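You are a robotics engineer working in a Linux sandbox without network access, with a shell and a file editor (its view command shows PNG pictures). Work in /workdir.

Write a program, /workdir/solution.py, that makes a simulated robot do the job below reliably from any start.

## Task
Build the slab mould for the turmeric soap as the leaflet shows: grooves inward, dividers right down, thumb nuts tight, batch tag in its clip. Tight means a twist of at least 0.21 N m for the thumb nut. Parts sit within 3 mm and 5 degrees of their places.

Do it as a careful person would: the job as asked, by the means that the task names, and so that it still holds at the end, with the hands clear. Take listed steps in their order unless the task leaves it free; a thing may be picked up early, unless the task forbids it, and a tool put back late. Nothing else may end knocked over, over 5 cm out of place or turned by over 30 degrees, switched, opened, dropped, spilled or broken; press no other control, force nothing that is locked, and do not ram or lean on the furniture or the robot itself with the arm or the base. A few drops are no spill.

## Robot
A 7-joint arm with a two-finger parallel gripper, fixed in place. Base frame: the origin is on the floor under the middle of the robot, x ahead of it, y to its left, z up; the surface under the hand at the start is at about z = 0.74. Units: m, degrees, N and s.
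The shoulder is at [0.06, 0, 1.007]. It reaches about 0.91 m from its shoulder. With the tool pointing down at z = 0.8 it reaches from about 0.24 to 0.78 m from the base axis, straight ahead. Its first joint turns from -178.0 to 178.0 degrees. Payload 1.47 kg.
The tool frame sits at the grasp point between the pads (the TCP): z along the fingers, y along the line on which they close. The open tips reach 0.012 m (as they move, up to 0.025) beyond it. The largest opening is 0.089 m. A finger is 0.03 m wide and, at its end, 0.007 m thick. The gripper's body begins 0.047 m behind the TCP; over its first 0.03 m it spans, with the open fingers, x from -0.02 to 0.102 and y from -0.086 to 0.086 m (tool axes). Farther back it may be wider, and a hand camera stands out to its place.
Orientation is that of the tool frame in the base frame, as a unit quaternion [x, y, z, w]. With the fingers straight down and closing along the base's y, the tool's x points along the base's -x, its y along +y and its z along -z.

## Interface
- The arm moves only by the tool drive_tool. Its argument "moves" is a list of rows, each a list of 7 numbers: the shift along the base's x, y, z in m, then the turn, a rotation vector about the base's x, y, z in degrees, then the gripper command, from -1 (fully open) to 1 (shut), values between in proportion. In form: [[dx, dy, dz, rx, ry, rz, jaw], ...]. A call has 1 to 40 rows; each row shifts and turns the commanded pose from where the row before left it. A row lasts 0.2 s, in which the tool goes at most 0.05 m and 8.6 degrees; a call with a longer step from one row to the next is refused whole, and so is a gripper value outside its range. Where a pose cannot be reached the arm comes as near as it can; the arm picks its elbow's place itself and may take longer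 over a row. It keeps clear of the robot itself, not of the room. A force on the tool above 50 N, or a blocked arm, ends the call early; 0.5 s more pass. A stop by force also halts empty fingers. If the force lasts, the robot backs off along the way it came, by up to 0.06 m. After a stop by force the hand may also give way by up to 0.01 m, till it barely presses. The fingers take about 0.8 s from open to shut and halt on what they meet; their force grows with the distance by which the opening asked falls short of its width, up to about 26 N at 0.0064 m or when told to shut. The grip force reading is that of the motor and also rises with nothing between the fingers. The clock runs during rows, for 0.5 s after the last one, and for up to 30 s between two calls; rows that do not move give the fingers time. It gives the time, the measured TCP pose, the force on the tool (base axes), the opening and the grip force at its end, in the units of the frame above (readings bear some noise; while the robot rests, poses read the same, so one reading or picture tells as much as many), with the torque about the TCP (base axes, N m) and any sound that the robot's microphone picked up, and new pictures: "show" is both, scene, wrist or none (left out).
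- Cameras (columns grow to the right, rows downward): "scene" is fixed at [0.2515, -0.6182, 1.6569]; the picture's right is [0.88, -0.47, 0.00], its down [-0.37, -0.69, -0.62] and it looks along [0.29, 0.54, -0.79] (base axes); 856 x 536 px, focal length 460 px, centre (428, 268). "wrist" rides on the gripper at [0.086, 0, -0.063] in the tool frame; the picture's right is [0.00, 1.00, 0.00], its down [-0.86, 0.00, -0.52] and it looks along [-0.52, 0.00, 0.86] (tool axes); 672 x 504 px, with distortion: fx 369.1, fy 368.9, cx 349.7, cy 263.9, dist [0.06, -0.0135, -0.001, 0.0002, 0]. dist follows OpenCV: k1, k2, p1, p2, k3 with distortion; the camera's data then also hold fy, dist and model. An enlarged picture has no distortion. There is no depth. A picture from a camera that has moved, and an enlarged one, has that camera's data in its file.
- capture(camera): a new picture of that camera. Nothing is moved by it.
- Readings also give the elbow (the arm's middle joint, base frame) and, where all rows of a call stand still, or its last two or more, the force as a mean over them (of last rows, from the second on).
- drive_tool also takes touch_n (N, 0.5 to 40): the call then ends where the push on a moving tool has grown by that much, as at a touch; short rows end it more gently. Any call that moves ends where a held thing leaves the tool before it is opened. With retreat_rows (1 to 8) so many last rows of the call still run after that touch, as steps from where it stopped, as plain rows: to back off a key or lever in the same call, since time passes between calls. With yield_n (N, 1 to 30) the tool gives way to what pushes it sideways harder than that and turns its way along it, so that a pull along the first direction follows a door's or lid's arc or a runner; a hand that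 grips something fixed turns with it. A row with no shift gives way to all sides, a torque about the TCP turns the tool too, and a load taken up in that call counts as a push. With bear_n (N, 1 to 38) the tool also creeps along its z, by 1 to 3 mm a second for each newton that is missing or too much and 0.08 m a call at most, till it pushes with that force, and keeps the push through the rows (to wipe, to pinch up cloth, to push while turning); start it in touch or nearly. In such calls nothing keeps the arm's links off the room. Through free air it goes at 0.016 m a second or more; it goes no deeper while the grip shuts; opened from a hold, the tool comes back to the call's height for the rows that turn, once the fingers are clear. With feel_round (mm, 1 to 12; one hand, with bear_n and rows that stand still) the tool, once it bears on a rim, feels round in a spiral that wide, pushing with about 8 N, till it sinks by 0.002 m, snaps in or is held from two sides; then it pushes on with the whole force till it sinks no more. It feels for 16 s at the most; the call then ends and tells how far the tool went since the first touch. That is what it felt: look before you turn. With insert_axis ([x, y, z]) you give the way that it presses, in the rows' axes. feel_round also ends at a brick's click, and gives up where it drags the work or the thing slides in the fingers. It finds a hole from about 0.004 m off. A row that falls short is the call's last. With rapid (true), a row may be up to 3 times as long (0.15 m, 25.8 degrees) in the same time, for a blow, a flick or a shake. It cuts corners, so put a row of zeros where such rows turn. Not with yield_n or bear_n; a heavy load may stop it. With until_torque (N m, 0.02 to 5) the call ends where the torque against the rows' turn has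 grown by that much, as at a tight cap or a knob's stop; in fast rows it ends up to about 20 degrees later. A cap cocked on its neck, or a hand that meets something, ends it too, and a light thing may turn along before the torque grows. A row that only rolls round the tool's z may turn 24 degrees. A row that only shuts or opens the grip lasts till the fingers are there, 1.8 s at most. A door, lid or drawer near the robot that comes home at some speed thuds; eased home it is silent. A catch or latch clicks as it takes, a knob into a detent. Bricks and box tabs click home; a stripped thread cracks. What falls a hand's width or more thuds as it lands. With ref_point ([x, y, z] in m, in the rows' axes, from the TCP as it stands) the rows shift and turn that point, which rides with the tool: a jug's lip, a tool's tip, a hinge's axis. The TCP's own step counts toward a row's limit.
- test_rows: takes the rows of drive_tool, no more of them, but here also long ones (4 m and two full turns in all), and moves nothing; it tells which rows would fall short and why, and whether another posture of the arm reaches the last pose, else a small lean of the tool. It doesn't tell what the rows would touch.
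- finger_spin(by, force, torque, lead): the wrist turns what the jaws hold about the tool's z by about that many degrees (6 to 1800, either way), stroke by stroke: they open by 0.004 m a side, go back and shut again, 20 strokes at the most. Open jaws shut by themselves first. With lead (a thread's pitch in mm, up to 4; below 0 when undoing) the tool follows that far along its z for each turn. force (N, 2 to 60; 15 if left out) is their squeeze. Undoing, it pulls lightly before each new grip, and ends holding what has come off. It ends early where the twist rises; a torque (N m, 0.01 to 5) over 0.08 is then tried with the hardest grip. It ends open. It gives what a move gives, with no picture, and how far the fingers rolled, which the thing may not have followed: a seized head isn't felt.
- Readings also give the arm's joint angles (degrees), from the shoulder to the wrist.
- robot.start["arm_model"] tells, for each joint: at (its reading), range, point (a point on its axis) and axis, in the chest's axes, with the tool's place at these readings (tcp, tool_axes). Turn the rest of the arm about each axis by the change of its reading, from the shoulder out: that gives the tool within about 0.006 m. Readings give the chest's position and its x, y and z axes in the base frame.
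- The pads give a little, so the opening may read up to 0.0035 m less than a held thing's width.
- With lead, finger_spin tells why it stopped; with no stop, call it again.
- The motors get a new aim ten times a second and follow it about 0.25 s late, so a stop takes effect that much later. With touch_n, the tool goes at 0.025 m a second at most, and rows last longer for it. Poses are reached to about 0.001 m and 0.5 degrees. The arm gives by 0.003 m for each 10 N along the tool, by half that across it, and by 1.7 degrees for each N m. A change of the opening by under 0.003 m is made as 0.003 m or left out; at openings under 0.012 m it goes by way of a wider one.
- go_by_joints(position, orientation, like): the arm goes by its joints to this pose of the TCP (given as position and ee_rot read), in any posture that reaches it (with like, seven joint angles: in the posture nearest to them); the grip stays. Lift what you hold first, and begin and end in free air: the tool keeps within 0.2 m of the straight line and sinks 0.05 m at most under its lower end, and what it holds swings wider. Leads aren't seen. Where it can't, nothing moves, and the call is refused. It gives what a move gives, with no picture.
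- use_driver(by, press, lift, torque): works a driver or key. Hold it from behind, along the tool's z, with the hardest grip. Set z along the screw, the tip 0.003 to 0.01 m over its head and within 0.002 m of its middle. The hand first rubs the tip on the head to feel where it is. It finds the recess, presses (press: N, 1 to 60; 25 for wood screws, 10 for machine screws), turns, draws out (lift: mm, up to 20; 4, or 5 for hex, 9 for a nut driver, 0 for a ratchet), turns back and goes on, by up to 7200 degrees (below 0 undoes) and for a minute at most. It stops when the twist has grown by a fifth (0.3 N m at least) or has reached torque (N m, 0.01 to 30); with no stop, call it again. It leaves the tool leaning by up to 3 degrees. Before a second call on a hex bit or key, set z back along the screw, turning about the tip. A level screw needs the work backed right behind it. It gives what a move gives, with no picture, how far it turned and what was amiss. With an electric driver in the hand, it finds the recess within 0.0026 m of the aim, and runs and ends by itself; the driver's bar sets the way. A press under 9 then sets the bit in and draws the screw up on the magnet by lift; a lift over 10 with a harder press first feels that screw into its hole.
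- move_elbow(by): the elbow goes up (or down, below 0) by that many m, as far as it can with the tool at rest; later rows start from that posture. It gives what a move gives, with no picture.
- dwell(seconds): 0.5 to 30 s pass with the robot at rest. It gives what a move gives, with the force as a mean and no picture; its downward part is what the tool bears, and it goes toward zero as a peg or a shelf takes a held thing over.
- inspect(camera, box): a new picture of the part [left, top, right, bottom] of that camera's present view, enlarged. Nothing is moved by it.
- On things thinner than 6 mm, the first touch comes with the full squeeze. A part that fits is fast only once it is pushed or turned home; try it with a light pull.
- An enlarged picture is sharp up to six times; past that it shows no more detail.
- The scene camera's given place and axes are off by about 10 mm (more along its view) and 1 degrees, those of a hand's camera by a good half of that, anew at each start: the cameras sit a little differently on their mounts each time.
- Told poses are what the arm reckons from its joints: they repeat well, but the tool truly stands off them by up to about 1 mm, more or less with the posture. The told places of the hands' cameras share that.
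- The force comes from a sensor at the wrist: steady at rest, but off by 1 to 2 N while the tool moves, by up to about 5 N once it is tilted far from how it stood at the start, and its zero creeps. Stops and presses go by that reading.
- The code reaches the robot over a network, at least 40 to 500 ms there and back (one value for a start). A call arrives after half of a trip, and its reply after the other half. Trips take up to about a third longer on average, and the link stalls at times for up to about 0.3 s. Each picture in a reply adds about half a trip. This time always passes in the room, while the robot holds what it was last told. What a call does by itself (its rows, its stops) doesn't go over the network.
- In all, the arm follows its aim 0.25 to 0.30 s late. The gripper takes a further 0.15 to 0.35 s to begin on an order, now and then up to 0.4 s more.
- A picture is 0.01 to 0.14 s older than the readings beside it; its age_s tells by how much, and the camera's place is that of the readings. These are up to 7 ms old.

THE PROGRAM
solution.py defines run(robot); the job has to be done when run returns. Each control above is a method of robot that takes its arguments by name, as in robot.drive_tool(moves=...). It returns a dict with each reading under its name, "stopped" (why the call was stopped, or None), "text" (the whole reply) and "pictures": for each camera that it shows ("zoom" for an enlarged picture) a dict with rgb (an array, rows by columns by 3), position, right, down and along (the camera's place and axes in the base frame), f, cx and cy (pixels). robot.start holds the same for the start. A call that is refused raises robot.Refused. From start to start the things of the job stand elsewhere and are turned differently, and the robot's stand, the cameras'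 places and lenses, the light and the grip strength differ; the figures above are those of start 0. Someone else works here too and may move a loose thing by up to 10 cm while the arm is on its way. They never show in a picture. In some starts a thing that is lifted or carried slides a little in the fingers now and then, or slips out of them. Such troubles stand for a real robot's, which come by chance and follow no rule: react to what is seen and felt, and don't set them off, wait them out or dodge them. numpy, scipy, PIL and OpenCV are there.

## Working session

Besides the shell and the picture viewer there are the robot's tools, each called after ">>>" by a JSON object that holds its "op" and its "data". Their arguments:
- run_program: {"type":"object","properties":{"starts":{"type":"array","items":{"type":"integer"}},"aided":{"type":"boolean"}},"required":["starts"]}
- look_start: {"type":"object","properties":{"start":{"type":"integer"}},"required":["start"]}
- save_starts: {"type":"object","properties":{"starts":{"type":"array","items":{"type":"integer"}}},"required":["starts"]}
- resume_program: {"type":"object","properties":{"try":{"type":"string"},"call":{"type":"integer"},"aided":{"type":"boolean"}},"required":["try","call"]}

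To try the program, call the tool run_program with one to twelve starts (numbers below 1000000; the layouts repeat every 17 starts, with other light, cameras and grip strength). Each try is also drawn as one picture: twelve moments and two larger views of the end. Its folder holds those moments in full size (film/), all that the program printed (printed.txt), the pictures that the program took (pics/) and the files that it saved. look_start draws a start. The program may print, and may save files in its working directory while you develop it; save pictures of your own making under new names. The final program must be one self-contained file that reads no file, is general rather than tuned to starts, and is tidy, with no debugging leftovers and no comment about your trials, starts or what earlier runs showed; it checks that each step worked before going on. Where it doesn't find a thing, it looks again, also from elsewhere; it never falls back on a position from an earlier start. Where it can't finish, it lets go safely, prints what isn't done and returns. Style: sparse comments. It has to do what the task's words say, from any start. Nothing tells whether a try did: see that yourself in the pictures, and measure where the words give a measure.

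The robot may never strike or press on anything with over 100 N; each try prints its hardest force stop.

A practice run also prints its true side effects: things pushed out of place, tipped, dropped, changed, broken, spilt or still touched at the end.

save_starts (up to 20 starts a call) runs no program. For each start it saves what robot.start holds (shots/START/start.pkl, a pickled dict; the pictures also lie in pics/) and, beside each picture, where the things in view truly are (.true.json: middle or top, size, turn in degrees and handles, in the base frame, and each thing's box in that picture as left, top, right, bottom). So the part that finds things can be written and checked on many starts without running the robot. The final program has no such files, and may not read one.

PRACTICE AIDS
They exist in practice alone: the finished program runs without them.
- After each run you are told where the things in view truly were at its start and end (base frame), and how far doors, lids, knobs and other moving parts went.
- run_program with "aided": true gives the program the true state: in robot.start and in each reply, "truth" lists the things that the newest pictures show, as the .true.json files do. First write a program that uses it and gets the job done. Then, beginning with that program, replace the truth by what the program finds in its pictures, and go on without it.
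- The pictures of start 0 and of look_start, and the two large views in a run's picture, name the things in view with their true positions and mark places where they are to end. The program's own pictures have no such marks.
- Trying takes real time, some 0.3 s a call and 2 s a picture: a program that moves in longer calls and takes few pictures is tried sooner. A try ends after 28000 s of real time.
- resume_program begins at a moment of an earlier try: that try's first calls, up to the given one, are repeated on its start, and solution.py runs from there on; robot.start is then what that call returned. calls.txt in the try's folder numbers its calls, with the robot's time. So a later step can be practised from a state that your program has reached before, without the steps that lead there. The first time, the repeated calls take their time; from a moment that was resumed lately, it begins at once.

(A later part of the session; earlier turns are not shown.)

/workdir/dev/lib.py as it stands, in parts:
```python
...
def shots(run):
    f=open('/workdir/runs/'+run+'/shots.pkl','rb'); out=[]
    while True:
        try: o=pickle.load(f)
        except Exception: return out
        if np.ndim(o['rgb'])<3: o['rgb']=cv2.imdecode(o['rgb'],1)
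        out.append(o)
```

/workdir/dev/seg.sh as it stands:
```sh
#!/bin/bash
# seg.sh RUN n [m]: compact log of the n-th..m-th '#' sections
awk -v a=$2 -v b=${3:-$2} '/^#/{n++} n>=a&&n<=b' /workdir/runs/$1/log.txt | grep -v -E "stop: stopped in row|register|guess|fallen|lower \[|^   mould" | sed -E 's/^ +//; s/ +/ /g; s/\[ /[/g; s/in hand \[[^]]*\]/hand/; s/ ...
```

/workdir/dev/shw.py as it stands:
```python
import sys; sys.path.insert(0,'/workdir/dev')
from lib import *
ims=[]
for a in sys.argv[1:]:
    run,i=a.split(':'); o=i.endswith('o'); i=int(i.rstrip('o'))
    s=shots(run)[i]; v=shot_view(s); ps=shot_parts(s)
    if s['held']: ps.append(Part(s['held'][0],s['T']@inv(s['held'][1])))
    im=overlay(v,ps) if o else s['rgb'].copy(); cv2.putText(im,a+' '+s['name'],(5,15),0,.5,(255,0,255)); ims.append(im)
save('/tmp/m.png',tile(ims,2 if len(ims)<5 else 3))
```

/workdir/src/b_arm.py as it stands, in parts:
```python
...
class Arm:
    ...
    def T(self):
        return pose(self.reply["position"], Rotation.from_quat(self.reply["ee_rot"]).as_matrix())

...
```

```bash
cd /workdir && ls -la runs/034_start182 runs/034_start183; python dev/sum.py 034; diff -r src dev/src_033
```

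```text
runs/034_start182:
total 22968
drwxr-xr-x   2 agent agent     4096 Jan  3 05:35 .
drwxr-xr-x 121 agent agent     4096 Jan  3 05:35 ..
-rw-r--r--   1 agent agent    13174 Jan  1  1970 calls.txt
-rw-r--r--   1 agent agent  1527148 Jan  1  1970 film.png
-rw-r--r--   1 agent agent    18840 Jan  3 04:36 log.txt
-rw-r--r--   1 agent agent        0 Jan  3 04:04 printed.txt
-rw-r--r--   1 agent agent 21775977 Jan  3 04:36 shots.pkl
-rw-r--r--   1 agent agent    98117 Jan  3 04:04 solution.py
-rw-r--r--   1 agent agent    69610 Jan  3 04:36 trace.txt

runs/034_start183:
total 17528
drwxr-xr-x   2 agent agent     4096 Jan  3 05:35 .
drwxr-xr-x 121 agent agent     4096 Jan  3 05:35 ..
-rw-r--r--   1 agent agent    11134 Jan  1  1970 calls.txt
-rw-r--r--   1 agent agent  1438267 Jan  1  1970 film.png
-rw-r--r--   1 agent agent    15735 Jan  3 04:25 log.txt
-rw-r--r--   1 agent agent        0 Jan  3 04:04 printed.txt
-rw-r--r--   1 agent agent 16308010 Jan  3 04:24 shots.pkl
-rw-r--r--   1 agent agent    98117 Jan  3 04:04 solution.py
-rw-r--r--   1 agent agent    60115 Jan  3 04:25 trace.txt
034_start180 L10 DONE 1794s cpu 96s mem 204MB | worst 1.3 | minchk 0.90 | :refused cd:DROP cd:refused tn:feltx3
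034_start181 L11 DONE 2263s cpu 175s mem 203MB | worst 2.2 | minchk 0.59 | rearr:lw [the fingers met something] rearr:lw [the fingers met something] rearr:lw [the fingers met something] rearr:lw [the fingers met something] rearr:lwx2 tn:feltx4 bt:recheck bt:notin
034_start182 L12 <run_path>.Trouble: the mould is not to be made out | worst 0.0 BAD 13 ['long wall [ -34. -115.  -20.]', 'long wall [ -26. -102.  -36.]'] | minchk 0.89 | lw:back ld:backx5 [the long divider is not where it was thought to be] rearr:ldx4 [the long divider is not where it was thought to be]
034_start183 L13 <run_path>.Trouble: the arm does not get to its place | worst 1.5 BAD 1 ['batch tag [443.  -8. -12.]'] | minchk 0.94 | :refused [the thumb nut is not where it was thought to be] cb:refused cb:shortx3
034_start184 L14 DONE 1878s cpu 69s mem 199MB | worst 2.2 | minchk 0.90 | lw:refusedx2 tn:feltx3
034_start185 L15 DONE 2312s cpu 171s mem 206MB | worst 2.3 | minchk 0.70 | :refused lw:refusedx2 tn:feltx3 rearr:tnx3 [the thumb nut is not where it was thought to be] rt:refused rearr:tn [the thumb nut is not where it was thought to be] rt:refused rearr:tnx2 [the fingers missed the thumb nut] rt:refused rearr:tnx4 tn:felt bt:recheck bt:notin
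034_start186 L16 DONE 1924s cpu 157s mem 231MB | worst 1.5 | minchk 0.47 | rearr:lw [the thumb nut is not where it was thought to be] tn:feltx2 bt:recheck bt:notin
034_start187 L0 DONE 1755s cpu 93s mem 203MB | worst 2.2 | minchk 0.90 | [the fingers missed the thumb nut]
034_start189 L2 DONE 2001s cpu 150s mem 205MB | worst 2.4 | minchk 0.87 | sw:DROP cd:DROP adopt:cd tn:feltx2 rearr:tnx2 tn:felt bt:back
034_start194 L7 DONE 1838s cpu 89s mem 198MB | worst 1.9 | minchk 0.47 | tn:felt bt:recheck bt:notin
diff -r src/d_edges.py dev/src_033/d_edges.py
134c134
<         inside = (k >= 0) & (k < len(self.steps)) & (np.ptp(k, axis=0) > max(4, 0.15 * np.ptp(k)))
---
>         inside = (k >= 0) & (k < len(self.steps)) & (np.ptp(k, axis=0) > 0.15 * np.ptp(k))
diff -r src/h_build.py dev/src_033/h_build.py
23c23
<             search(group, [view], self.parts, {0: 0.006, 2: 0.003})
---
>             search(group, [view], self.parts, {0: 0.006})
```

```bash
cd /workdir && dev/seg.sh 034_start182 0 12 | cut -c1-1100
```

```text
 |<7> |cal 0.88 seat [-3.2 5.8 3.5 0 0.2 -0.1] base [1.6 -6.5 0.9 0.1 0.5 -1.1] |<17> |survey bt95 cd91 sw91 sw91 cd90 lw90 cd90 cd89 tn87 tn86 ld86 ld85 lw85 cb84 cb80 tn85 tn83 10 seat [-4. 5.7 3.2 -0.2 0.7 -0.4] cpu 105s mem 205MB
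# long wall [-377.9 6.3 9.4] [0.1 -0.6 100 ] cost 0.00 G [0 0 13.8] z [0 0 -100] 93s |<18> |locate 0.91 208 [-1.3 -0.5 1.4 0 0 0 ] |gripped 17.9 short 0.0 |<19> |hand 0.82 [-0.2 -0.3 0.1 0 0 0 ] |<20> |hand 0.80 [0.2 0.2 0.1 0 -0.3 0.3] |load 0.6 0.00 |<21> |hand 0.84 [0.2 0.3 -0.1 0 -0.1 0.1] |left 67.5 |left 0.3 |<23> |check 0.92 725 [1.1 1.1 -0.1 0 0.2 0.1]
# long wall [-517.1 21.3 5. ] [-2.8 4. 99.9] cost 3.38 G [0 0 21.8] z [0 0 -100] 175s |<24> |locate 0.88 320 [-0.9 -1.3 1.7 0 0 0.1] |gripped 17.9 short 0.0 |<25> |hand 0.77 [-6.9 -0.3 0.1 0 -0.1 -0.1] |<26> |hand 0.69 [0.3 0 -0.2 0 0.2 0 ] |load 1.7 -0.03 |<27> |hand 0.70 [0.1 0.1 -0.4 0 0 0.1] |left 73.1 |load 7.9 0.08 |load 8.8 0.05 |load 10.3 0.01
BACK OUT |<28> |hand 0.73 [1.2 0 -0.1 0 0 0.1] |load 2.4 0.05 |<29> |hand 0.68 [-0.3 0.2 0.1 0 0.1 0.2] |left 71.8 |load 4.5 0.14 |load 2.0 0.06 |<30> |hand 0.81 [-0.8 0 0.7 0 -0.4 0.1] |left 67.3 |left 48.1 |<31> |hand 0.83 [-0.4 0.4 -0.1 0 0 0 ] |left 48.8 |left 47.8 |<32> |hand 0.78 [0 0.1 0.1 0 0.1 0.1] |left 48.2 |left -0.7 |<34> |check 0.89 651 [0.7 1. -0.5 0.1 0.2 0 ]
# short wall [420.8 33.7 15.6] [0.2 -0.6 100 ] cost 0.00 G [0 0 13.8] z [0 0 -100] 271s |<35> |locate 0.91 113 [-0.1 0.9 1.4 0 0 0.2] |gripped 12.1 short 0.0 |<36> |hand 0.71 [0.9 -0.1 0 0 0 0 ] |<37> |hand 0.87 [0.3 -0.1 1.3 0 -1.6 0.2] |load -0.4 0.02 |<38> |hand 0.86 [0.1 0.3 0 0 0 0.1] |left 44.3 |left 2.6 |<39> |hand 0.88 [0.9 0 -1.2 0 -2.5 0.1] |left 5.1 |left 1.0 |<41> |check 0.93 377 [-0.4 0.8 0.2 -0.4 0.1 0.5]
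# short wall [466.9 30.4 15.8] [0.1 -1.1 100 ] cost 0.00 G [0 0 13.8] z [0 0 -100] 322s |<42> |locate 0.91 112 [0.5 2.4 1.5 0 0 0.5] |gripped 12.1 short 0.0 |<43> |hand 0.77 [-1. -0.1 0.1 0 0 0.2] |<44> |hand 0.77 [-0.1 -0.1 -0.3 0 -0.1 0.1] |load 3.3 0.18 |load 0.0 -0.02 |<45> |hand 0.86 [-0.1 0 0.1 0 0 0.2] |left 40.9 |left -0.7 |<47> |check 0.94 296 [0.4 0.1 -0.3 -0.3 0 1.1]
# long divider [-296.1 2.3 10.3] [0 -0.6 100 ] cost 0.00 G [0 0 13.8] z [0 0 -100] 384s |<48> |locate 0.83 187 [-0.5 -0.3 0.7 0 0 0.1] |gripped 3.9 short 0.0 |<49> |hand 0.71 [0 -0.4 0 0 -0.1 0.1] |<50> |hand 0.75 [-0.2 0.2 0 0 -0.1 0.1] |load 0.1 0.03 |<51> |hand 0.76 [0 0.2 0 0 -0.1 0 ] |left 44.1 |left 0.3 |<53> |check 0.90 452 [-0.1 0.7 -0.1 -0.4 0 0.1]
# long divider [-334. 4.1 10.3] [-0.4 0.3 100 ] cost 0.00 G [0 0 13.8] z [0 0 -100] 431s |<54> |locate 0.84 187 [0.3 0.7 0 0 0 0.4] |gripped 3.9 short 0.0 |<55> |hand 0.74 [-0.1 -0.3 0.2 0 0 0 ] |<56> |hand 0.72 [0.1 -0.2 -0.1 0 0 0.3] |load 0.1 0.05 |<57> |hand 0.65 [-0.3 -0.1 -0.2 0 0.1 -0.1] |hand 0.74 [-0.9 -0.1 3.5 0 14.2 0.1] |left 74.8 |load 0.9 0.03 |<58> |hand 0.78 [0 -0.1 1.4 0 1.8 0 ] |left 76.3 |load 0.5 0.01 |<59> |hand 0.73 [0 0 0 0 0 0.1] |left 72.5 |load 0.3 0.06 |<60> |hand 0.73 [-0.1 0 0 0 0 0 ] |left 69.9
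BACK OUT |<61> |hand 0.74 [2.1 -0.1 0.1 0 0 0 ] |load -0.0 -0.02 |<62> |hand 0.64 [0 0.2 -0.1 0 0 0.1] |hand 0.85 [-0.8 0 0.3 0 23. 0 ] |left 87.1 |load -0.0 -0.05 |<63> |hand 0.96 [0 0 -0.7 0 0 0 ] |left 83.1 |load 0.7 0.06 |<64> |hand 0.96 [0 0.1 0.1 0 0 -0.1] |left 79.9 |load 1.7 0.16
BACK OUT |<65> |hand 0.87 [0 0 0 0 0 0] |load 6.4 0.37 |load 5.6 0.34 |load 5.8 0.35 |load 5.6 0.36
BACK OUT |<66> |hand 0.88 [4.9 -0.1 -14.4 0 -0.4 0 ] |<67> |hand 0.87 [-1.7 -0.1 0 0 0 0 ] |load -0.3 0.00 |<68> |hand 0.83 [0 0.1 3. 0 1.2 0 ] |left 49.7 |load -0.1 0.03 |<69> |hand 0.87 [0 -0.1 0 0 0 0.1] |left 46.3 |left 24.8 |<70> |hand 0.62 [0.1 0 -14.1 0 0.2 0 ] |hand 1.00 [1.8 0 -1.4 0 23. 0 ] |left 66.9 |left 27.7 |<71> |hand 0.00 [0 0 0 0 0 0] |hand 0.00 [0 0 0 0 0 0] |left 32.2 |left 22.7 |<72> |hand 0.86 [0 0 0 0 0 0] |left 23.9 |left 21.5 |<73> |hand 0.75 [0 0 0 0 0 0] |left 22.9 |left 22.0
BACK OUT |<74> |hand 0.73 [-2.1 0 0 0 0 0 ] |load 3.7 0.28 |load 5.5 0.45 |load 6.0 0.43 |load 2.0 0.11
BACK OUT |<77> |examined 0.56 [4.1 3.7 12.1 -6.5 3.2 2.1] [-6.2 -10.9 99.2]
SURPRISE the long divider is not where it was thought to be |<97> |survey bt94 cd90 cd89 tn86 tn86 tn85 cd83 cd83 cb80 tn80 ld76 16 seat [-4. 5.7 3.2 -0.2 0.7 -0.4] cpu 286s mem 265MB |<100> |examined 0.75 [0.3 -0.5 0 0.7 0 0.8] [19.5 98.1 0 ]
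# rearrange long divider [(array([-261.7, -113.3, -2.1]), array([19.5, 98.1, 0 ]))] |shelves 14 |transfer cost 0.52 [-3.6 20.7 0 89.8 7.9 7.9] open 64 1 |<101> |locate 0.88 251 [-0.3 0.9 0.1 0 0.2 0 ] |gripped 49.9 short 0.0 |<102> |hand 0.85 [-0.9 0.1 -0.5 0 -0.3 0 ] |<105> |examined 0.65 [2.2 -11.8 -4.5 1.3 -1.6 -3.6] [-6.4 99.8 -2.3]
# rearrange long divider [(array([-44.4, 2.2, 32.5]), array([-6.4, 99.8, -2.3]))] |shelves 14 |transfer cost 0.00 [0 18.4 0 90 0 0 ] open 64 1 |<106> |locate 0.61 186 [3. -1.4 0 0 0.5 0 ] |gripped 49.9 short 0.0 |<107> |hand 0.60 [-0.3 -0.2 0.2 0 0 -0.1] |<110> |examined 0.67 [-5.4 -10.2 -0.2 -0.8 0 -5.6] [-9.8 99.5 1.4]
# rearrange long divider [(array([-40.1, -5.3, 30.1]), array([-9.8, 99.5, 1.4]))] |shelves 14 |transfer cost 0.00 [0 18.4 0 90 0 0 ] open 64 1 |<111> |locate 0.63 186 [3.5 3.4 -0.1 0.1 -1.3 0 ] |gripped 49.9 short 0.0 |<112> |hand 0.58 [-1.9 0.2 -0.1 0 0.1 0 ] |<115> |examined 0.67 [-0.6 -14.7 -5.3 8.4 -3.7 -6.8] [-12.3 98.2 -14.2]
# rearrange long divider [(array([-45.1, -0.6, 26.3]), array([-12.3, 98.2, -14.2]))] |shelves 14 |transfer cost 0.00 [0 18.4 0 90 0 0 ] open 64 1 |<116> |locate 0.59 181 [-3. 0.5 0.5 0 0.4 -0.1] |gripped 49.1 short 0.0 |<117> |hand 0.55 [0.5 -0.2 0.1 0 0 0 ] |<120> |examined 0.61 [-4.3 -7.9 -10.2 6.4 2.9 -0.8] [-1.2 99.4 -11.2]
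SURPRISE the long divider is not where it was thought to be |<132>
Traceback (most recent call last):
File "solution.py", line 1939, in build |self.add(kind) |~~~~~~~~^^^^^^
File "solution.py", line 1927, in add |if any(self.rearrange(part, group is parts) for part in group): |~~~^^^^^^^^^^^^^^^^^^^^^^^^^^^^^^^^^^^^^^^^^^^^^^^^^^^^^^^^
File "solution.py", line 1927, in <genexpr> |if any(self.rearrange(part, group is parts) for part in group): |~~~~~~~~~~~~~~^^^^^^^^^^^^^^^^^^^^^^
File "solution.py", line 1646, in rearrange |self.set_down(*transfer[1:]) |~~~~~~~~~~~~~^^^^^^^^^^^^^^^
File "solution.py", line 1526, in set_down |self.examine(kind, shifted(goal, sunk * EZ) @ fall) |~~~~~~~~~~~~^^^^^^^^^^^^^^^^^^^^^^^^^^^^^^^^^^^^^^^
File "solution.py", line 1378, in examine |raise Surprise(f"the {kind} is not where it was thought to be") |<run_path>.Surprise: the long divider is not where it was thought to be | |During handling of the above exception, another exception occurred: |
Traceback (most recent call last):
File "harness", line 83, in run
File "solution.py", line 1945, in build |self.survey(kind) |~~~~~~~~~~~^^^^^^
File "solution.py", line 1340, in survey |views = [self.overview()] + [self.peer(*sight, frame=self.site) for sight in SWEEP] |~~~~~~~~~~~~~^^
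File "solution.py", line 1331, in overview |raise Trouble("the mould is not to be made out") |<run_path>.Trouble: the mould is not to be made out
```

```bash
cd /workdir && tail -62 runs/034_start183/trace.txt | grep -v "^  File\|^    \S" | cut -c1-230
```

```text
@483 785s travel<peer [ 495.7 -197.6 1032.9] tilt [28.4 -1.4] yaw -87.0 F [ 0.1  0.3 -0.1] M [0. 0. 1.] w 6.4  
@484 786s rest<peer<survey [ 495.6 -197.8 1032.9] tilt [28.4 -1.4] yaw -87.0 F [-0.2  0.2 -0.2] M [-6. -3. -2.] w 6.4  
   [102 survey 786s]
@486 816s travel<peer [162.7 352.3 926.7] tilt [20.1  8.3] yaw -34.0 F [-0.4  0.9 -0.3] M [-5. -8. -3.] w 6.4  
@487 818s elbow_up<travel<peer<study [163.6 352.2 927.2] tilt [20.1  8.3] yaw -34.1 F [-0.1  0.4 -0.4] M [-3. -5. -2.] w 6.4  
@488 819s elbow_up<travel<peer<study [163.6 352.1 927. ] tilt [20.1  8.3] yaw -34.1 F [-0.3  0.2 -0.4] M [-2. -7. -1.] w 6.4  
@489 820s rest<peer<study [163.6 352.2 927.1] tilt [20.1  8.3] yaw -34.1 F [-0.2  0.5 -0.3] M [-2. -7. -1.] w 6.4  
   [103 study 820s]
@491 824s travel<peer [165.3 314.9 927.1] tilt [20.5 -6.2] yaw -139.7 F [-0.2  0.2 -0.1] M [-4. -6.  1.] w 6.4  
@492 826s elbow_up<travel<peer<study [165.8 315.  926.9] tilt [20.5 -6.2] yaw -139.7 F [-0.2  0.2 -0.2] M [-4. -4.  2.] w 6.4  
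@493 827s rest<peer<study [165.8 314.9 926.9] tilt [20.5 -6.2] yaw -139.7 F [-0.2  0.1 -0.2] M [ 2. -1.  4.] w 6.4  
   [104 study 827s]
@495 830s travel<peer [186.1 333.5 922.8] tilt [19.3  0.9] yaw -87.2 F [-0.1  0.4 -0.2] M [-8. -5. -1.] w 6.4  
@496 831s rest<peer<study [186.1 333.5 922.9] tilt [19.3  0.9] yaw -87.2 F [-0.2  0.4 -0.2] M [-4. -4.  0.] w 6.4  
   [105 study 831s]
@498 864s travel<peer [189.1  17.5 999.5] tilt [20.   7.1] yaw -39.9 F [-0.2  0.4 -0.4] M [-5. -7. -1.] w 6.4  
   travel short [ 42.  -11.9  21.9  -0.6  -0.9   5.6] [79.4, -115.1, -7.9, 164.7, -29.6, 116.6, 13.5]
@499 866s travel<peer [ 118.7   11.9 1100. ] tilt [19.9  7. ] yaw -40.1 F [-0.5  0.5 -0.5] M [-5. -9. -3.] w 6.4  
@500 866s unwind<travel<peer [ 118.8   12.  1099.6] tilt [19.9  7.2] yaw -24.6 F [-0.3  0.5 -0.2] M [-7. -6. -2.] w 6.4  
@501 870s travel<peer [ 160.2  -17.8 1027.8] tilt [19.8  7.9] yaw -32.2 F [-0.4  0.3 -0.2] M [-1. -9. -1.] w 6.4  
   travel short [  7.8  -9.6 -19.5   0.   -0.3  -2.2] [-19.0, -102.1, -10.9, 161.3, 3.4, 104.0, -76.8]
@502 871s travel<peer [  90.8  -10.5 1128.7] tilt [19.8  7.9] yaw -32.2 F [-0.4  0.6 -0.5] M [-7. -9. -3.] w 6.4  
@503 874s unwind<travel<peer [  90.3  -10.7 1128.3] tilt [19.9  7.9] yaw -103.4 F [-0.4  0.3  0. ] M [-3. -7. -2.] w 6.4  
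@504 877s travel<peer [ 158.8  -24.1 1027.2] tilt [18.6  7. ] yaw -44.5 F [-0.3  0.4 -0.3] M [-5. -6. -2.] w 6.4  
   travel short [  1.7  -7.4 -20.3   0.4  -1.9  10.7] [6.0, -105.6, -12.6, 160.6, -7.8, 105.1, -43.0]
@505 878s travel<peer [  89.4  -13.4 1126.9] tilt [18.7  6.9] yaw -44.5 F [-0.4  0.6 -0.6] M [ -6. -10.  -3.] w 6.4  
@506 880s unwind<travel<peer [  89.9  -14.  1127. ] tilt [18.6  7. ] yaw -91.5 F [-0.2  0.6  0.1] M [-7. -5. -2.] w 6.4  
Traceback (most recent call last):
<run_path>.Surprise: the thumb nut is not where it was thought to be

During handling of the above exception, another exception occurred:

Traceback (most recent call last):
<run_path>.Trouble: the arm does not get to its place
```

```bash
cd /workdir && grep -n "survey \|examined\|SURPRISE" runs/034_start183/log.txt | grep -v "\[.* survey" ; cat dev/t23.py; cat src/e_find.py
```

```text
24:survey bt97 lw95 sw95 sw94 cd94 cd93 cd93 cb92 cd92 tn92 tn92 lw92 ld92 cb91 tn91 ld91 tn80 10 seat [-0.4 10.6  0.9  0.1  0.2  0.1] cpu 50s mem 212MB
320:   examined 0.40 [  5.6   8.3  -1.5  10.  -83.5 -73.7] [-3.8 74.3 66.9]
321:SURPRISE the thumb nut is not where it was thought to be
"""offline: every survey after the first, redone with the present finder; RUN[:n]"""
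from lib import *
import time,re
def surveys(run):
    S=shots(run); L=open('/workdir/runs/%s/log.txt'%run).read().split('\n'); out=[]; last=0
    for l in L:
        m=re.match(r'\s+\[(\d+) ',l)
        if m: last=int(m.group(1))
        if l.startswith('survey'):
            n=int(l.split(' seat')[0].split()[-1]); out.append((last-n+1,last+1,l.split(' seat')[0]))
    return S,out
def setup(S,a,b):
    lens=Lens(); lens.seat=S[a+1]['seat']; lens.cast=S[a+1]['cast']; mk=lambda s: View(s,s['T'],s['w'],lens)
    ps=shot_parts(S[a+1]); mould=[p for p in ps if p.place is not None or p.kind in('base','clip')]
    lens.blur=blur_of(shot_parts(S[9])[0],[mk(s) for s in S[:12] if s['name']=='begin'][-5:])
    k=a-1
    while k>0 and S[k]['name'] in('overview','search_base'): k-=1
    earlier=[p for p in shot_parts(S[k]) if p.place is None and p.kind not in('base','clip')]
    wanted={n:len(PLACES[n])-sum(p.kind==n for p in mould) for n in PLACES}
    return [mk(s) for s in S[a:b]],mould,wanted,earlier
def tag(F): return ' '.join('%s%s%.0f'%(p.kind[0],p.kind.split()[1][0],p.support*100) for p in F)
if __name__=='__main__':
  VERB[0]='-v' in sys.argv
  for arg in [a for a in sys.argv[1:] if a[0]!='-']:
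    run,*which=arg.split(':'); S,ss=surveys(run)
    for n,(a,b,line) in enumerate(ss):
        if (which and str(n) not in which[0].split(',')) or not n: continue
        V,mould,wanted,earlier=setup(S,a,b)
        if '-l' in sys.argv: print(run,n,a,b,line,'| want',sum(wanted.values())); continue
        t=time.time(); F=find_parts(V[:10],mould,wanted,earlier); n1=len(F); k=10
        while k<min(len(V),16) and (len(F)<sum(wanted.values()) or min(p.support for p in F)<SURE): k+=3; F=find_parts(V[:k],mould,wanted,F)
        old=line.split()[1:-1]
        print(run,n,'shots %d-%d'%(a,b),'want',sum(wanted.values()),'was',len(old),[o for o in old if int(o[2:])<83],'now',n1,len(F),tag([p for p in F if p.support<SURE]),'%.0fs'%(time.time()-t),flush=True)
        if which:
            for p in F:
                if p.T[2,2]<0.995 or p.p[2]>0.79: print('    ',p.kind,p.p*1e3,p.T[2,:3],'%.2f'%p.support)


# ---------------------------------------------------------------- finding the parts

TABLE = 0.74
COLOUR = {"clamp bar": "brown", "cross divider": "blue", "long divider": "white", "long wall": "wood",
          "short wall": "wood", "batch tag": "yellow", "thumb nut": "dark"}
TURNED_OVER = pose(R=rot(EX, np.pi))
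HALF_TURN = pose(R=rot(EZ, np.pi))
END_OVER_END = pose(R=rot(EY, np.pi))
CREDIBLE, SURE = 0.65, 0.83


def ramp(x, zero, one):
    return np.clip((x - zero) / (one - zero), 0, 1)


def colour_cast(views):
    pixels = np.log(np.vstack([view.rgb[:300:4, ::4].reshape(-1, 3) for view in views]) + 4.0)
    return np.median(pixels - pixels[:, 1:2], axis=0)


def colour_mask(view, colour):
    """How much each pixel has the colour; not a number where the hand hides it."""
    hidden = view.covered(view.tool, gripper_boxes(view.opening), 0.002)
    if view.masks is None:
        logs = (np.log(cv2.GaussianBlur(view.rgb.astype(np.float32), (3, 3), 0.7) + 4) - view.lens.cast).astype(np.float32)
        red, blue, light = logs[..., 0] - logs[..., 1], logs[..., 2] - logs[..., 1], logs.mean(-1)
        coarse = (np.where(hidden, np.median(light[~hidden]), light)[::4, ::4] * 44).astype(np.uint8)
        light = light - cv2.resize(cv2.medianBlur(coarse, 41).astype(np.float32) / 44, light.shape[::-1])
        warm = ramp(red + 0.35 * blue, 0.055, 0.085)
        masks = {"wood": warm * ramp(red + blue, 0.05, 0.0) * ramp(blue, -0.8, -0.65),
                 "brown": warm * ramp(red + blue, 0.0, 0.05),
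                 "blue": ramp(blue - red, 0.25, 0.4),
                 "yellow": ramp(blue, -0.65, -0.8),
                 "white": ramp(np.hypot(red, blue), 0.13, 0.08) * ramp(light, 0.05, 0.2),
                 "dark": ramp(np.hypot(red, blue - 0.03), 0.17, 0.11) * ramp(light, -0.3, -0.55)}
        view.masks = {name: (mask * 255).astype(np.uint8) for name, mask in masks.items()}
    return np.where(hidden, np.float32(np.nan), view.masks[colour] / np.float32(255))


class Plan:
    """A level grid of places, onto which pictures are laid."""
    CELL = 0.0015

    def __init__(self, frame, low, high):
        xs, ys = (np.arange(lo, hi, self.CELL) for lo, hi in zip(low, high))
        self.frame, self.low = frame, np.array(low)
        self.size = len(xs), len(ys)

    def layers(self, views, images, z):
        """What each image shows at the height z; not a number where it shows nothing."""
        cells = np.array([(0, 0), (1, 0), (1, 1), (0, 1)]) * self.size
        corners = np.array([self.place(cell, 0, z)[:3, 3] for cell in cells])
        layers = []
        for view, image in zip(views, images):
            seen = apply(inv(view.camera), corners) @ np.array([[view.f, 0, 0], [0, view.f, 0], [*view.centre, 1]])
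            H = np.linalg.lstsq(np.c_[cells, np.ones(4)], seen, rcond=None)[0].T
            layer = cv2.warpPerspective(image, H, self.size, flags=cv2.INTER_LINEAR | cv2.WARP_INVERSE_MAP, borderValue=np.nan)
            layer[np.add.outer(H[2, 1] * np.arange(self.size[1]), H[2, 0] * np.arange(self.size[0])) < -H[2, 2]] = np.nan
            layers.append(layer)
        return np.array(layers)

    def section(self, views, images, z):
        """The cut at the height z through what has the colour: the least and the mean of what the views show."""
        layers = self.layers(views, images, z)
        seen = (~np.isnan(layers)).sum(0, dtype=np.float32)
        return np.nan_to_num([np.fmin.reduce(layers), np.nansum(layers, 0) / np.maximum(seen, 1)]) * (seen >= min(2, len(views)))

    def place(self, cell, yaw, z):
        T = self.frame @ pose([*(self.low + np.array(cell) * self.CELL), 0], rot(EZ, yaw))
        T[2, 3] = z
        return T

    def matches(self, image, rectangles, z, least, yaws=range(0, 180, 2)):
        """Poses at which a weighted sum of means over rectangles (weight, length, width) peaks, the best first."""
        rows, columns = np.nonzero(image > 0.5)
        if not len(rows):
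            return []
        centre = np.array([columns.min() + columns.max(), rows.min() + rows.max()]) / 2
        side = int(np.hypot(np.ptp(columns), np.ptp(rows))) + 60
        peaks = []
        for yaw in np.radians(yaws):
            R = rot(EZ, yaw)[:2, :2]
            back = np.c_[R, centre - R @ [side / 2, side / 2]]
            turned = cv2.warpAffine(image, back, (side, side), flags=cv2.INTER_LINEAR | cv2.WARP_INVERSE_MAP)
            score = sum(weight * cv2.blur(turned, tuple(int(s / self.CELL) | 1 for s in size))
                        for weight, *size in rectangles)
            for _ in range(8):
                _, best, _, (x, y) = cv2.minMaxLoc(score)
                if best < least:
                    break
                peaks.append((best, self.place(back @ [x, y, 1], yaw, z)))
                dx, dy = (int(s / self.CELL * 0.7) + 6 for s in rectangles[0][1:])
                score[max(0, y - dy):y + dy, max(0, x - dx):x + dx] = 0
        return [T for _, T in sorted(peaks, key=lambda peak: -peak[0])]


def band(inner, outer):
    """The rectangles whose sum is the mean between an inner and an outer one."""
    a, b = np.prod(inner), np.prod(outer)
    return [(b / (b - a), *outer), (-a / (b - a), *inner)]


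def minus(rectangles):
    return [(-weight, *size) for weight, *size in rectangles]


def find_base(views):
    """The base as a wooden frame round its liner, with the clip on the robot's side."""
    plan = Plan(np.eye(4), (0.1, -0.6), (0.95, 0.75))
    images = [colour_mask(view, "wood") + colour_mask(view, "brown") for view in views]
    layers = plan.layers(views, images, TABLE + 0.02)
    image = (np.nansum(layers, 0) / np.maximum(1, (~np.isnan(layers)).sum(0))).astype(np.float32)
    frame = band((0.22, 0.16), (0.32, 0.24)) + minus(band((0.33, 0.25), (0.36, 0.28))) + [(-0.3, 0.2, 0.14)]
    for T in plan.matches(image, frame, TABLE + 0.02, 0.3):
        return T if T[:2, 1] @ T[:2, 3] > 0 else T @ HALF_TURN
    return None


def unexplained(view, colour, known):
    """The colour's mask; not a number where the hand or a known part may account for the pixel."""
    image = colour_mask(view, colour)
    for part in known:
        cover = view.covered(part.T, part.shape.hull, 0.0015)
        if part.kind == "base":
            liner = view.covered(part.T, np.array([[SHEET[0] - MM * EZ, SHEET[2]]]) * 0.96, 0)
            own = {"wood": cover & ~liner, "brown": cover & ~liner, "white": cover}.get(colour, False)
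            image[own & (image > 0.3)] = np.nan
        else:
            image[cover & ((image < 0.5) | (colour == COLOUR.get(part.kind, "dark")))] = np.nan
    return image


def lock_on(part, views, others, rough=1.0):
    """Fits a roughly placed part in all six freedoms. Returns its support and the number of its edge points."""
    length = part.shape.half.max()
    if part.kind == "thumb nut":
        level = [Part("frame", pose(part.p)), part]
        search(level, views, others, {0: 0.008 * rough, 1: 0.008 * rough})
        search(level, views, others, {2: 0.006 * rough})
        refine([part], views, others, [3, 3, 3, 8, 8, 0], windows=(2.5, 1.5))
        search([part], views, others, {5: np.pi / 8})
    else:
        for scale in (rough, 0.5 * rough):
            search([part], views, others, {1: 0.005 * scale, 5: min(0.4, 0.005 * scale / length)})
            search([part], views, others, {2: 0.006 * scale, 4: min(0.2, 0.008 * scale / length)})
            search([part], views, others, {0: 0.1 * length * scale + 0.003, 3: 0.1 * scale})
    turn = min(10, 0.3 / length)
    refine([part], views, others, [3, 3, 3, 5, turn, turn])
    return refine([part], views, others, [2, 2, 2, 3, turn, turn], windows=(1.5, 1.0))


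def best_fit(kind, poses, views, others, rough=1.0):
    """The best of the fits from these poses, as a part with its support."""
    views = [view for view in views if view.sees(apply(poses[0], SHAPES[kind].half * [[-0.8], [0], [0.8]])).any()]
    fits = []
    for T in poses:
        part = Part(kind, T)
        part.support, count = lock_on(part, views, others, rough)
        part.support *= count > 40
        fits.append(((part.support - 0.6) * count ** 0.25, part))
    part = max(fits, key=lambda fit: fit[0])[1]
    if part.T[2, 2] < 0 and ("wall" in kind or "bar" in kind):
        part.T = part.T @ END_OVER_END
    if kind == "thumb nut" and part.T[2, 2] > 0.985:
        part.T = pose(part.p, rot(EZ, heading(part.T[:3, 0])))
    return part


def measure(kind, poses, views, others):
    """Like best_fit, but where the fit is poor it also tries postures and places that look alike."""
    part = best_fit(kind, poses, views, others)
    if part.support > SURE:
        return part
    if kind == "thumb nut":
        starts = [pose(poses[0][:3, 3], rot(EZ, yaw * DEG) @ rot(EX, tilt * DEG))
                  for tilt, step in ((0, 360), (180, 360), (45, 30), (90, 30), (135, 45)) for yaw in range(0, 360, step)]
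    else:
        starts = [part.T @ turn for turn in (HALF_TURN, TURNED_OVER)]
        starts += [part.T @ pose(0.004 * np.array([0, y, z])) for y, z in ((1, 1), (1, -1), (-1, 1), (-1, -1))]
    return best_fit(kind, [part.T] + starts, views, others, 0.7)


def overlaps(part, others):
    """Whether a part would take up the room of another. Over its place in the mould (others[0]) it may interlock."""
    inner = part.shape.hull + np.minimum(0.002, part.shape.half / 2) * [[1], [-1]]
    if any(norm((apply(others[0].T, place[:3, 3]) - part.p)[:2]) < 0.008 for place in PLACES[part.kind]) and part.T[2, 2] > 0.9:
        others = [other for other in others if other.kind == part.kind]
    return any(gap(part.T, inner, other.T, other.shape.hull) < -0.001 for other in others)


def upright_parts(kind, plan, views, known, floor):
    """Guesses for parts that stand at the height of floor, or on a board there."""
    length, width, height = 2 * SHAPES[kind].half
    images = [unexplained(view, COLOUR[kind], known) for view in views]
    racked = "divider" in kind or "tag" in kind
    cut = floor + height + (0.007 if kind == "long divider" else -0.001)
    size = (0.022, 0.022) if kind == "thumb nut" else (length, width)
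    outline = [(1, *size)] + minus(band(np.add(size, 0.004), np.add(size, 0.02)))
    yaws = [0] if kind == "thumb nut" else range(0, 180, 2)
    guesses = []
    for T in plan.matches(plan.section(views, images, cut)[0], outline, floor + height / 2 + 0.004 * (1 + racked), 0.35, yaws):
        guess = Part(kind, T)
        if all(gap(T, guess.shape.hull, other.T, other.shape.hull) > -0.002 * (kind == "clamp bar") + 0.003 * racked
               for other in guesses) and len(guesses) < 8:
            guesses.append(guess)
    return guesses


def surface(shape, rng, n=360):
    """Points on a shape's hull, their normals and the area that each stands for."""
    points, normals, areas = [], [], []
    total = sum(2 * (hi - lo).prod() * (1 / (hi - lo)).sum() for lo, hi in shape.hull)
    for lo, hi in shape.hull:
        for axis, side in np.ndindex(3, 2):
            area = (hi - lo).prod() / (hi - lo)[axis]
            P = rng.uniform(lo, hi, (int(n * area / total) + 4, 3))
            P[:, axis] = (lo, hi)[side][axis]
            points.append(P)
            normals += [np.eye(3)[axis] * (2 * side - 1)] * len(P)
            areas += [area / len(P)] * len(P)
    return np.vstack(points), np.array(normals), np.array(areas)


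def cover_colour(kind, start, views, images):
    """The pose near start at which the part's outline covers the most of its colour and the least else."""
    rng = np.random.default_rng(0)
    P, N, areas = surface(SHAPES[kind], rng)
    worth = [np.pad(np.nan_to_num(2 * image - 1), 1) for image in images]
    mean = np.zeros(6)
    spread = np.diag(np.square([0.008 + 0.15 * SHAPES[kind].half[0], 0.008, 0.012, 0.45, 0.12, 0.08]))
    for _ in range(12):
        tries = rng.multivariate_normal(mean, spread, 200)
        R = start[:3, :3] @ Rotation.from_euler("xyz", tries[:, 3:]).as_matrix()
        points = P @ R.transpose(0, 2, 1) + (start[:3, 3] + tries[:, :3] @ start[:3, :3].T)[:, None]
        normals = N @ R.transpose(0, 2, 1)
        score = -np.maximum(0, TABLE - 0.001 - points[..., 2].min(1)) * 30
        for view, image in zip(views, worth):
            ray = view.camera[:3, 3] - points
            x, y = np.moveaxis(np.clip(np.rint(view.project(points)) + 1, 0, view.size + 1).astype(int), -1, 0)
            score = score + (np.maximum(0, (normals * ray).sum(2)) / norm(ray, axis=2) ** 3 * image[y, x]) @ areas
        elite = tries[np.argsort(score)[-25:]]
        mean, spread = elite.mean(0), 0.75 * np.cov(elite.T) + 0.25 * spread
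    return start @ pose(mean[:3], Rotation.from_euler("xyz", mean[3:]).as_matrix()), np.sort(score)[-25:].mean()


def fallen_parts(kind, plan, views, known):
    """Fits in any posture, one by one, to the patches of a kind's colour that nothing known accounts for."""
    shape = SHAPES[kind]
    images = [unexplained(view, COLOUR[kind], known) for view in views]
    patches = []
    for z in TABLE + np.array([0.01, 0.025, 0.05, 0.075, 0.1]):
        least, mean = plan.section(views, images, z)
        solid = cv2.morphologyEx(((least > 0.5) | (mean > 0.75)).astype(np.uint8), cv2.MORPH_OPEN, np.ones((3, 3)))
        count, labels, stats, _ = cv2.connectedComponentsWithStats(cv2.morphologyEx(solid, cv2.MORPH_CLOSE, np.ones((7, 7))))
        for k in range(1, count):
            size = stats[k, cv2.CC_STAT_AREA] * plan.CELL ** 2 / (4 * np.sort(shape.half)[1:].prod())
            if 0.12 < size < 2.5:
                cells = np.argwhere(labels == k)[:, ::-1]
                axis = np.linalg.eigh(np.cov(cells.T))[1][:, 1]
                patches.append((abs(np.log(size)), plan.place(cells.mean(0), heading(axis), z)))
    tried = []
    for _, T in sorted(patches, key=lambda patch: patch[0]):
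        if len(tried) == 5 or any(norm((T[:3, 3] - p) * [1, 1, 0.7]) < 0.025 for p in tried):
            continue
        tried.append(T[:3, 3])
        near = [k for k, view in enumerate(views) if view.sees(apply(T, shape.half * [[-0.5], [0], [0.5]])).any()]
        near_views, near_images = [views[k] for k in near], [images[k] for k in near]
        nut = kind == "thumb nut"
        turns = product(range(0, 360, 90) if kind == "batch tag" else [0], [0] if nut else (0, 45, 90, 135))
        covers = [cover_colour(kind, T @ pose(R=rot(EZ, yaw * DEG) @ rot(EX, roll * DEG)), near_views, near_images)
                  for yaw, roll in turns]
        covers.sort(key=lambda cover: -cover[1])
        starts = [pose(covers[0][0][:3, 3])] if nut else [cover @ flip for cover, _ in covers[:2] for flip in (np.eye(4), TURNED_OVER)]
        part = measure(kind, starts, near_views, known)
        log('    fallen?', kind, part.p * 1e3, part.T[2, :3], round(part.support, 2))  # dev
        yield part


def find_parts(views, mould, wanted, earlier=()):
    """The loose parts that the views show; wanted tells how many of each kind there are, earlier where some were."""
    plan = Plan(mould[0].T, (-0.72, -0.3), (0.72, 0.3))
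    fits, found = [], []

    def missing(kind):
        return wanted[kind] - sum(part.kind == kind for part in found)

    def accept(new, least=SURE - 0.05):
        fits.extend(new)
        for part in sorted(fits, key=lambda part: -part.support):
            if part.support > least and missing(part.kind) and not overlaps(part, mould + found):
                found.append(part)

    accept([best_fit(part.kind, [part.T], views, mould + [other for other in earlier if norm(other.p - part.p) > 0.01], 0.5)
            for part in earlier])
    for floor in (TABLE, TABLE + 0.066)[:1 + (len(mould) > 2)]:
        for kind in filter(missing, COLOUR):
            guesses = upright_parts(kind, plan, views, mould + found, floor)
            accept([measure(kind, [guess.T] + [guess.T @ HALF_TURN] * ("wall" in kind), views,
                            mould + found + [other for other in guesses if other is not guess]) for guess in guesses])
    for kind in filter(missing, COLOUR):
        for part in fallen_parts(kind, plan, views, mould + found):
            accept([part])
            if not missing(kind):
                break
    accept([], CREDIBLE)
    # Parts that hide each other are made out better once the others are known.
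    accept([best_fit(part.kind, [part.T], views, mould + found) for part in earlier
            if missing(part.kind) and not overlaps(part, mould + found)], CREDIBLE)
    return found
```

```bash
cd /workdir/dev && sed -n 312,345p ../runs/034_start183/log.txt | cut -c1-150 | tr '\n' '|'; python - <<'EOF'
from lib import *
S=shots('034_start183')
print([(k,np.round(T[:3,3]*1e3),np.round(T[2,:3],2)) for k,T,pl in S[86]['parts'] if 'nut' in k])
print([(t['name'],t['centre']) for t in S[13]['truth'] if 'nut' in t['name']])
EOF
python shw.py 034_start183:14o 034_start183:15o 034_start183:88o 034_start183:90o 034_start183:99o 034_start183:100o
```

```text
   mould 0.95 1758 [ 0.1  0.  -0.1  0.   0.   0. ]|   [89 confirm 716s]|   register 0.95 1668 [-0.  0. -0.  0.  0.  0.]|   register 0.92 832 [-0.5 -0.3  0.   0.   0.  -0.1]|   check 0.98 205 [-0.3  0.1  0.1  0.2 -0.1  0.2]|   [90 study 724s]|   [91 study 731s]|   [92 study 735s]|   examined 0.40 [  5.6   8.3  -1.5  10.  -83.5 -73.7] [-3.8 74.3 66.9]|SURPRISE the thumb nut is not where it was thought to be|   [93 overview 745s]|   mould 0.95 1764 [ 0.1 -0.1 -0.1 -0.  -0.  -0. ]|   [94 survey 748s]|   [95 survey 753s]|   [96 survey 758s]|   [97 survey 761s]|   [98 survey 764s]|   [99 survey 772s]|   refused|   [100 survey 776s]|   [101 survey 782s]|   [102 survey 786s]|   [103 study 820s]|   [104 study 827s]|   [105 study 831s]|    fallen? thumb nut [224.2 -42.7 844.3] [ 0.  1. -0.] 0.71|    fallen? thumb nut [425.9 138.1 775.9] [ 0.   1.  -0.1] 0.79|    fallen? thumb nut [416.5  91.4 768.9] [-0.1  0.8 -0.6] 0.76|    fallen? thumb nut [410.4 205.6 759.8] [ 0.1  1.  -0. ] 0.75|    fallen? thumb nut [419.9 136.1 780.6] [0. 1. 0.] 0.87|   travel short [ 42.  -11.9  21.9  -0.6  -0.9   5.6] [79.4, -115.1, -7.9, 164.7, -29.6, 116.6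, 13.5]|   travel short [  7.8  -9.6 -19.5   0.   -0.3  -2.2] [-19.0, -102.1, -10.9, 161.3, 3.4, 104.0, -76.8]|   travel short [  1.7  -7.4 -20.3   0.4  -1.9  10.7] [6.0, -105.6, -12.6, 160.6, -7.8, 105.1, -43.0]|Traceback (most recent call last):|[('thumb nut', array([ 397., -124.,  756.]), array([0., 0., 1.])), ('thumb nut', array([435., -73., 756.]), array([0., 0., 1.])), ('thumb nut', array([ 422., -181.,  757.]), array([0., 0., 1.])), ('thumb nut', array([234., 366., 828.]), array([-0.12,  0.71,  0.69]))]
[('thumb nut', [0.435, -0.074, 0.756]), ('thumb nut', [0.397, -0.125, 0.756])]
```

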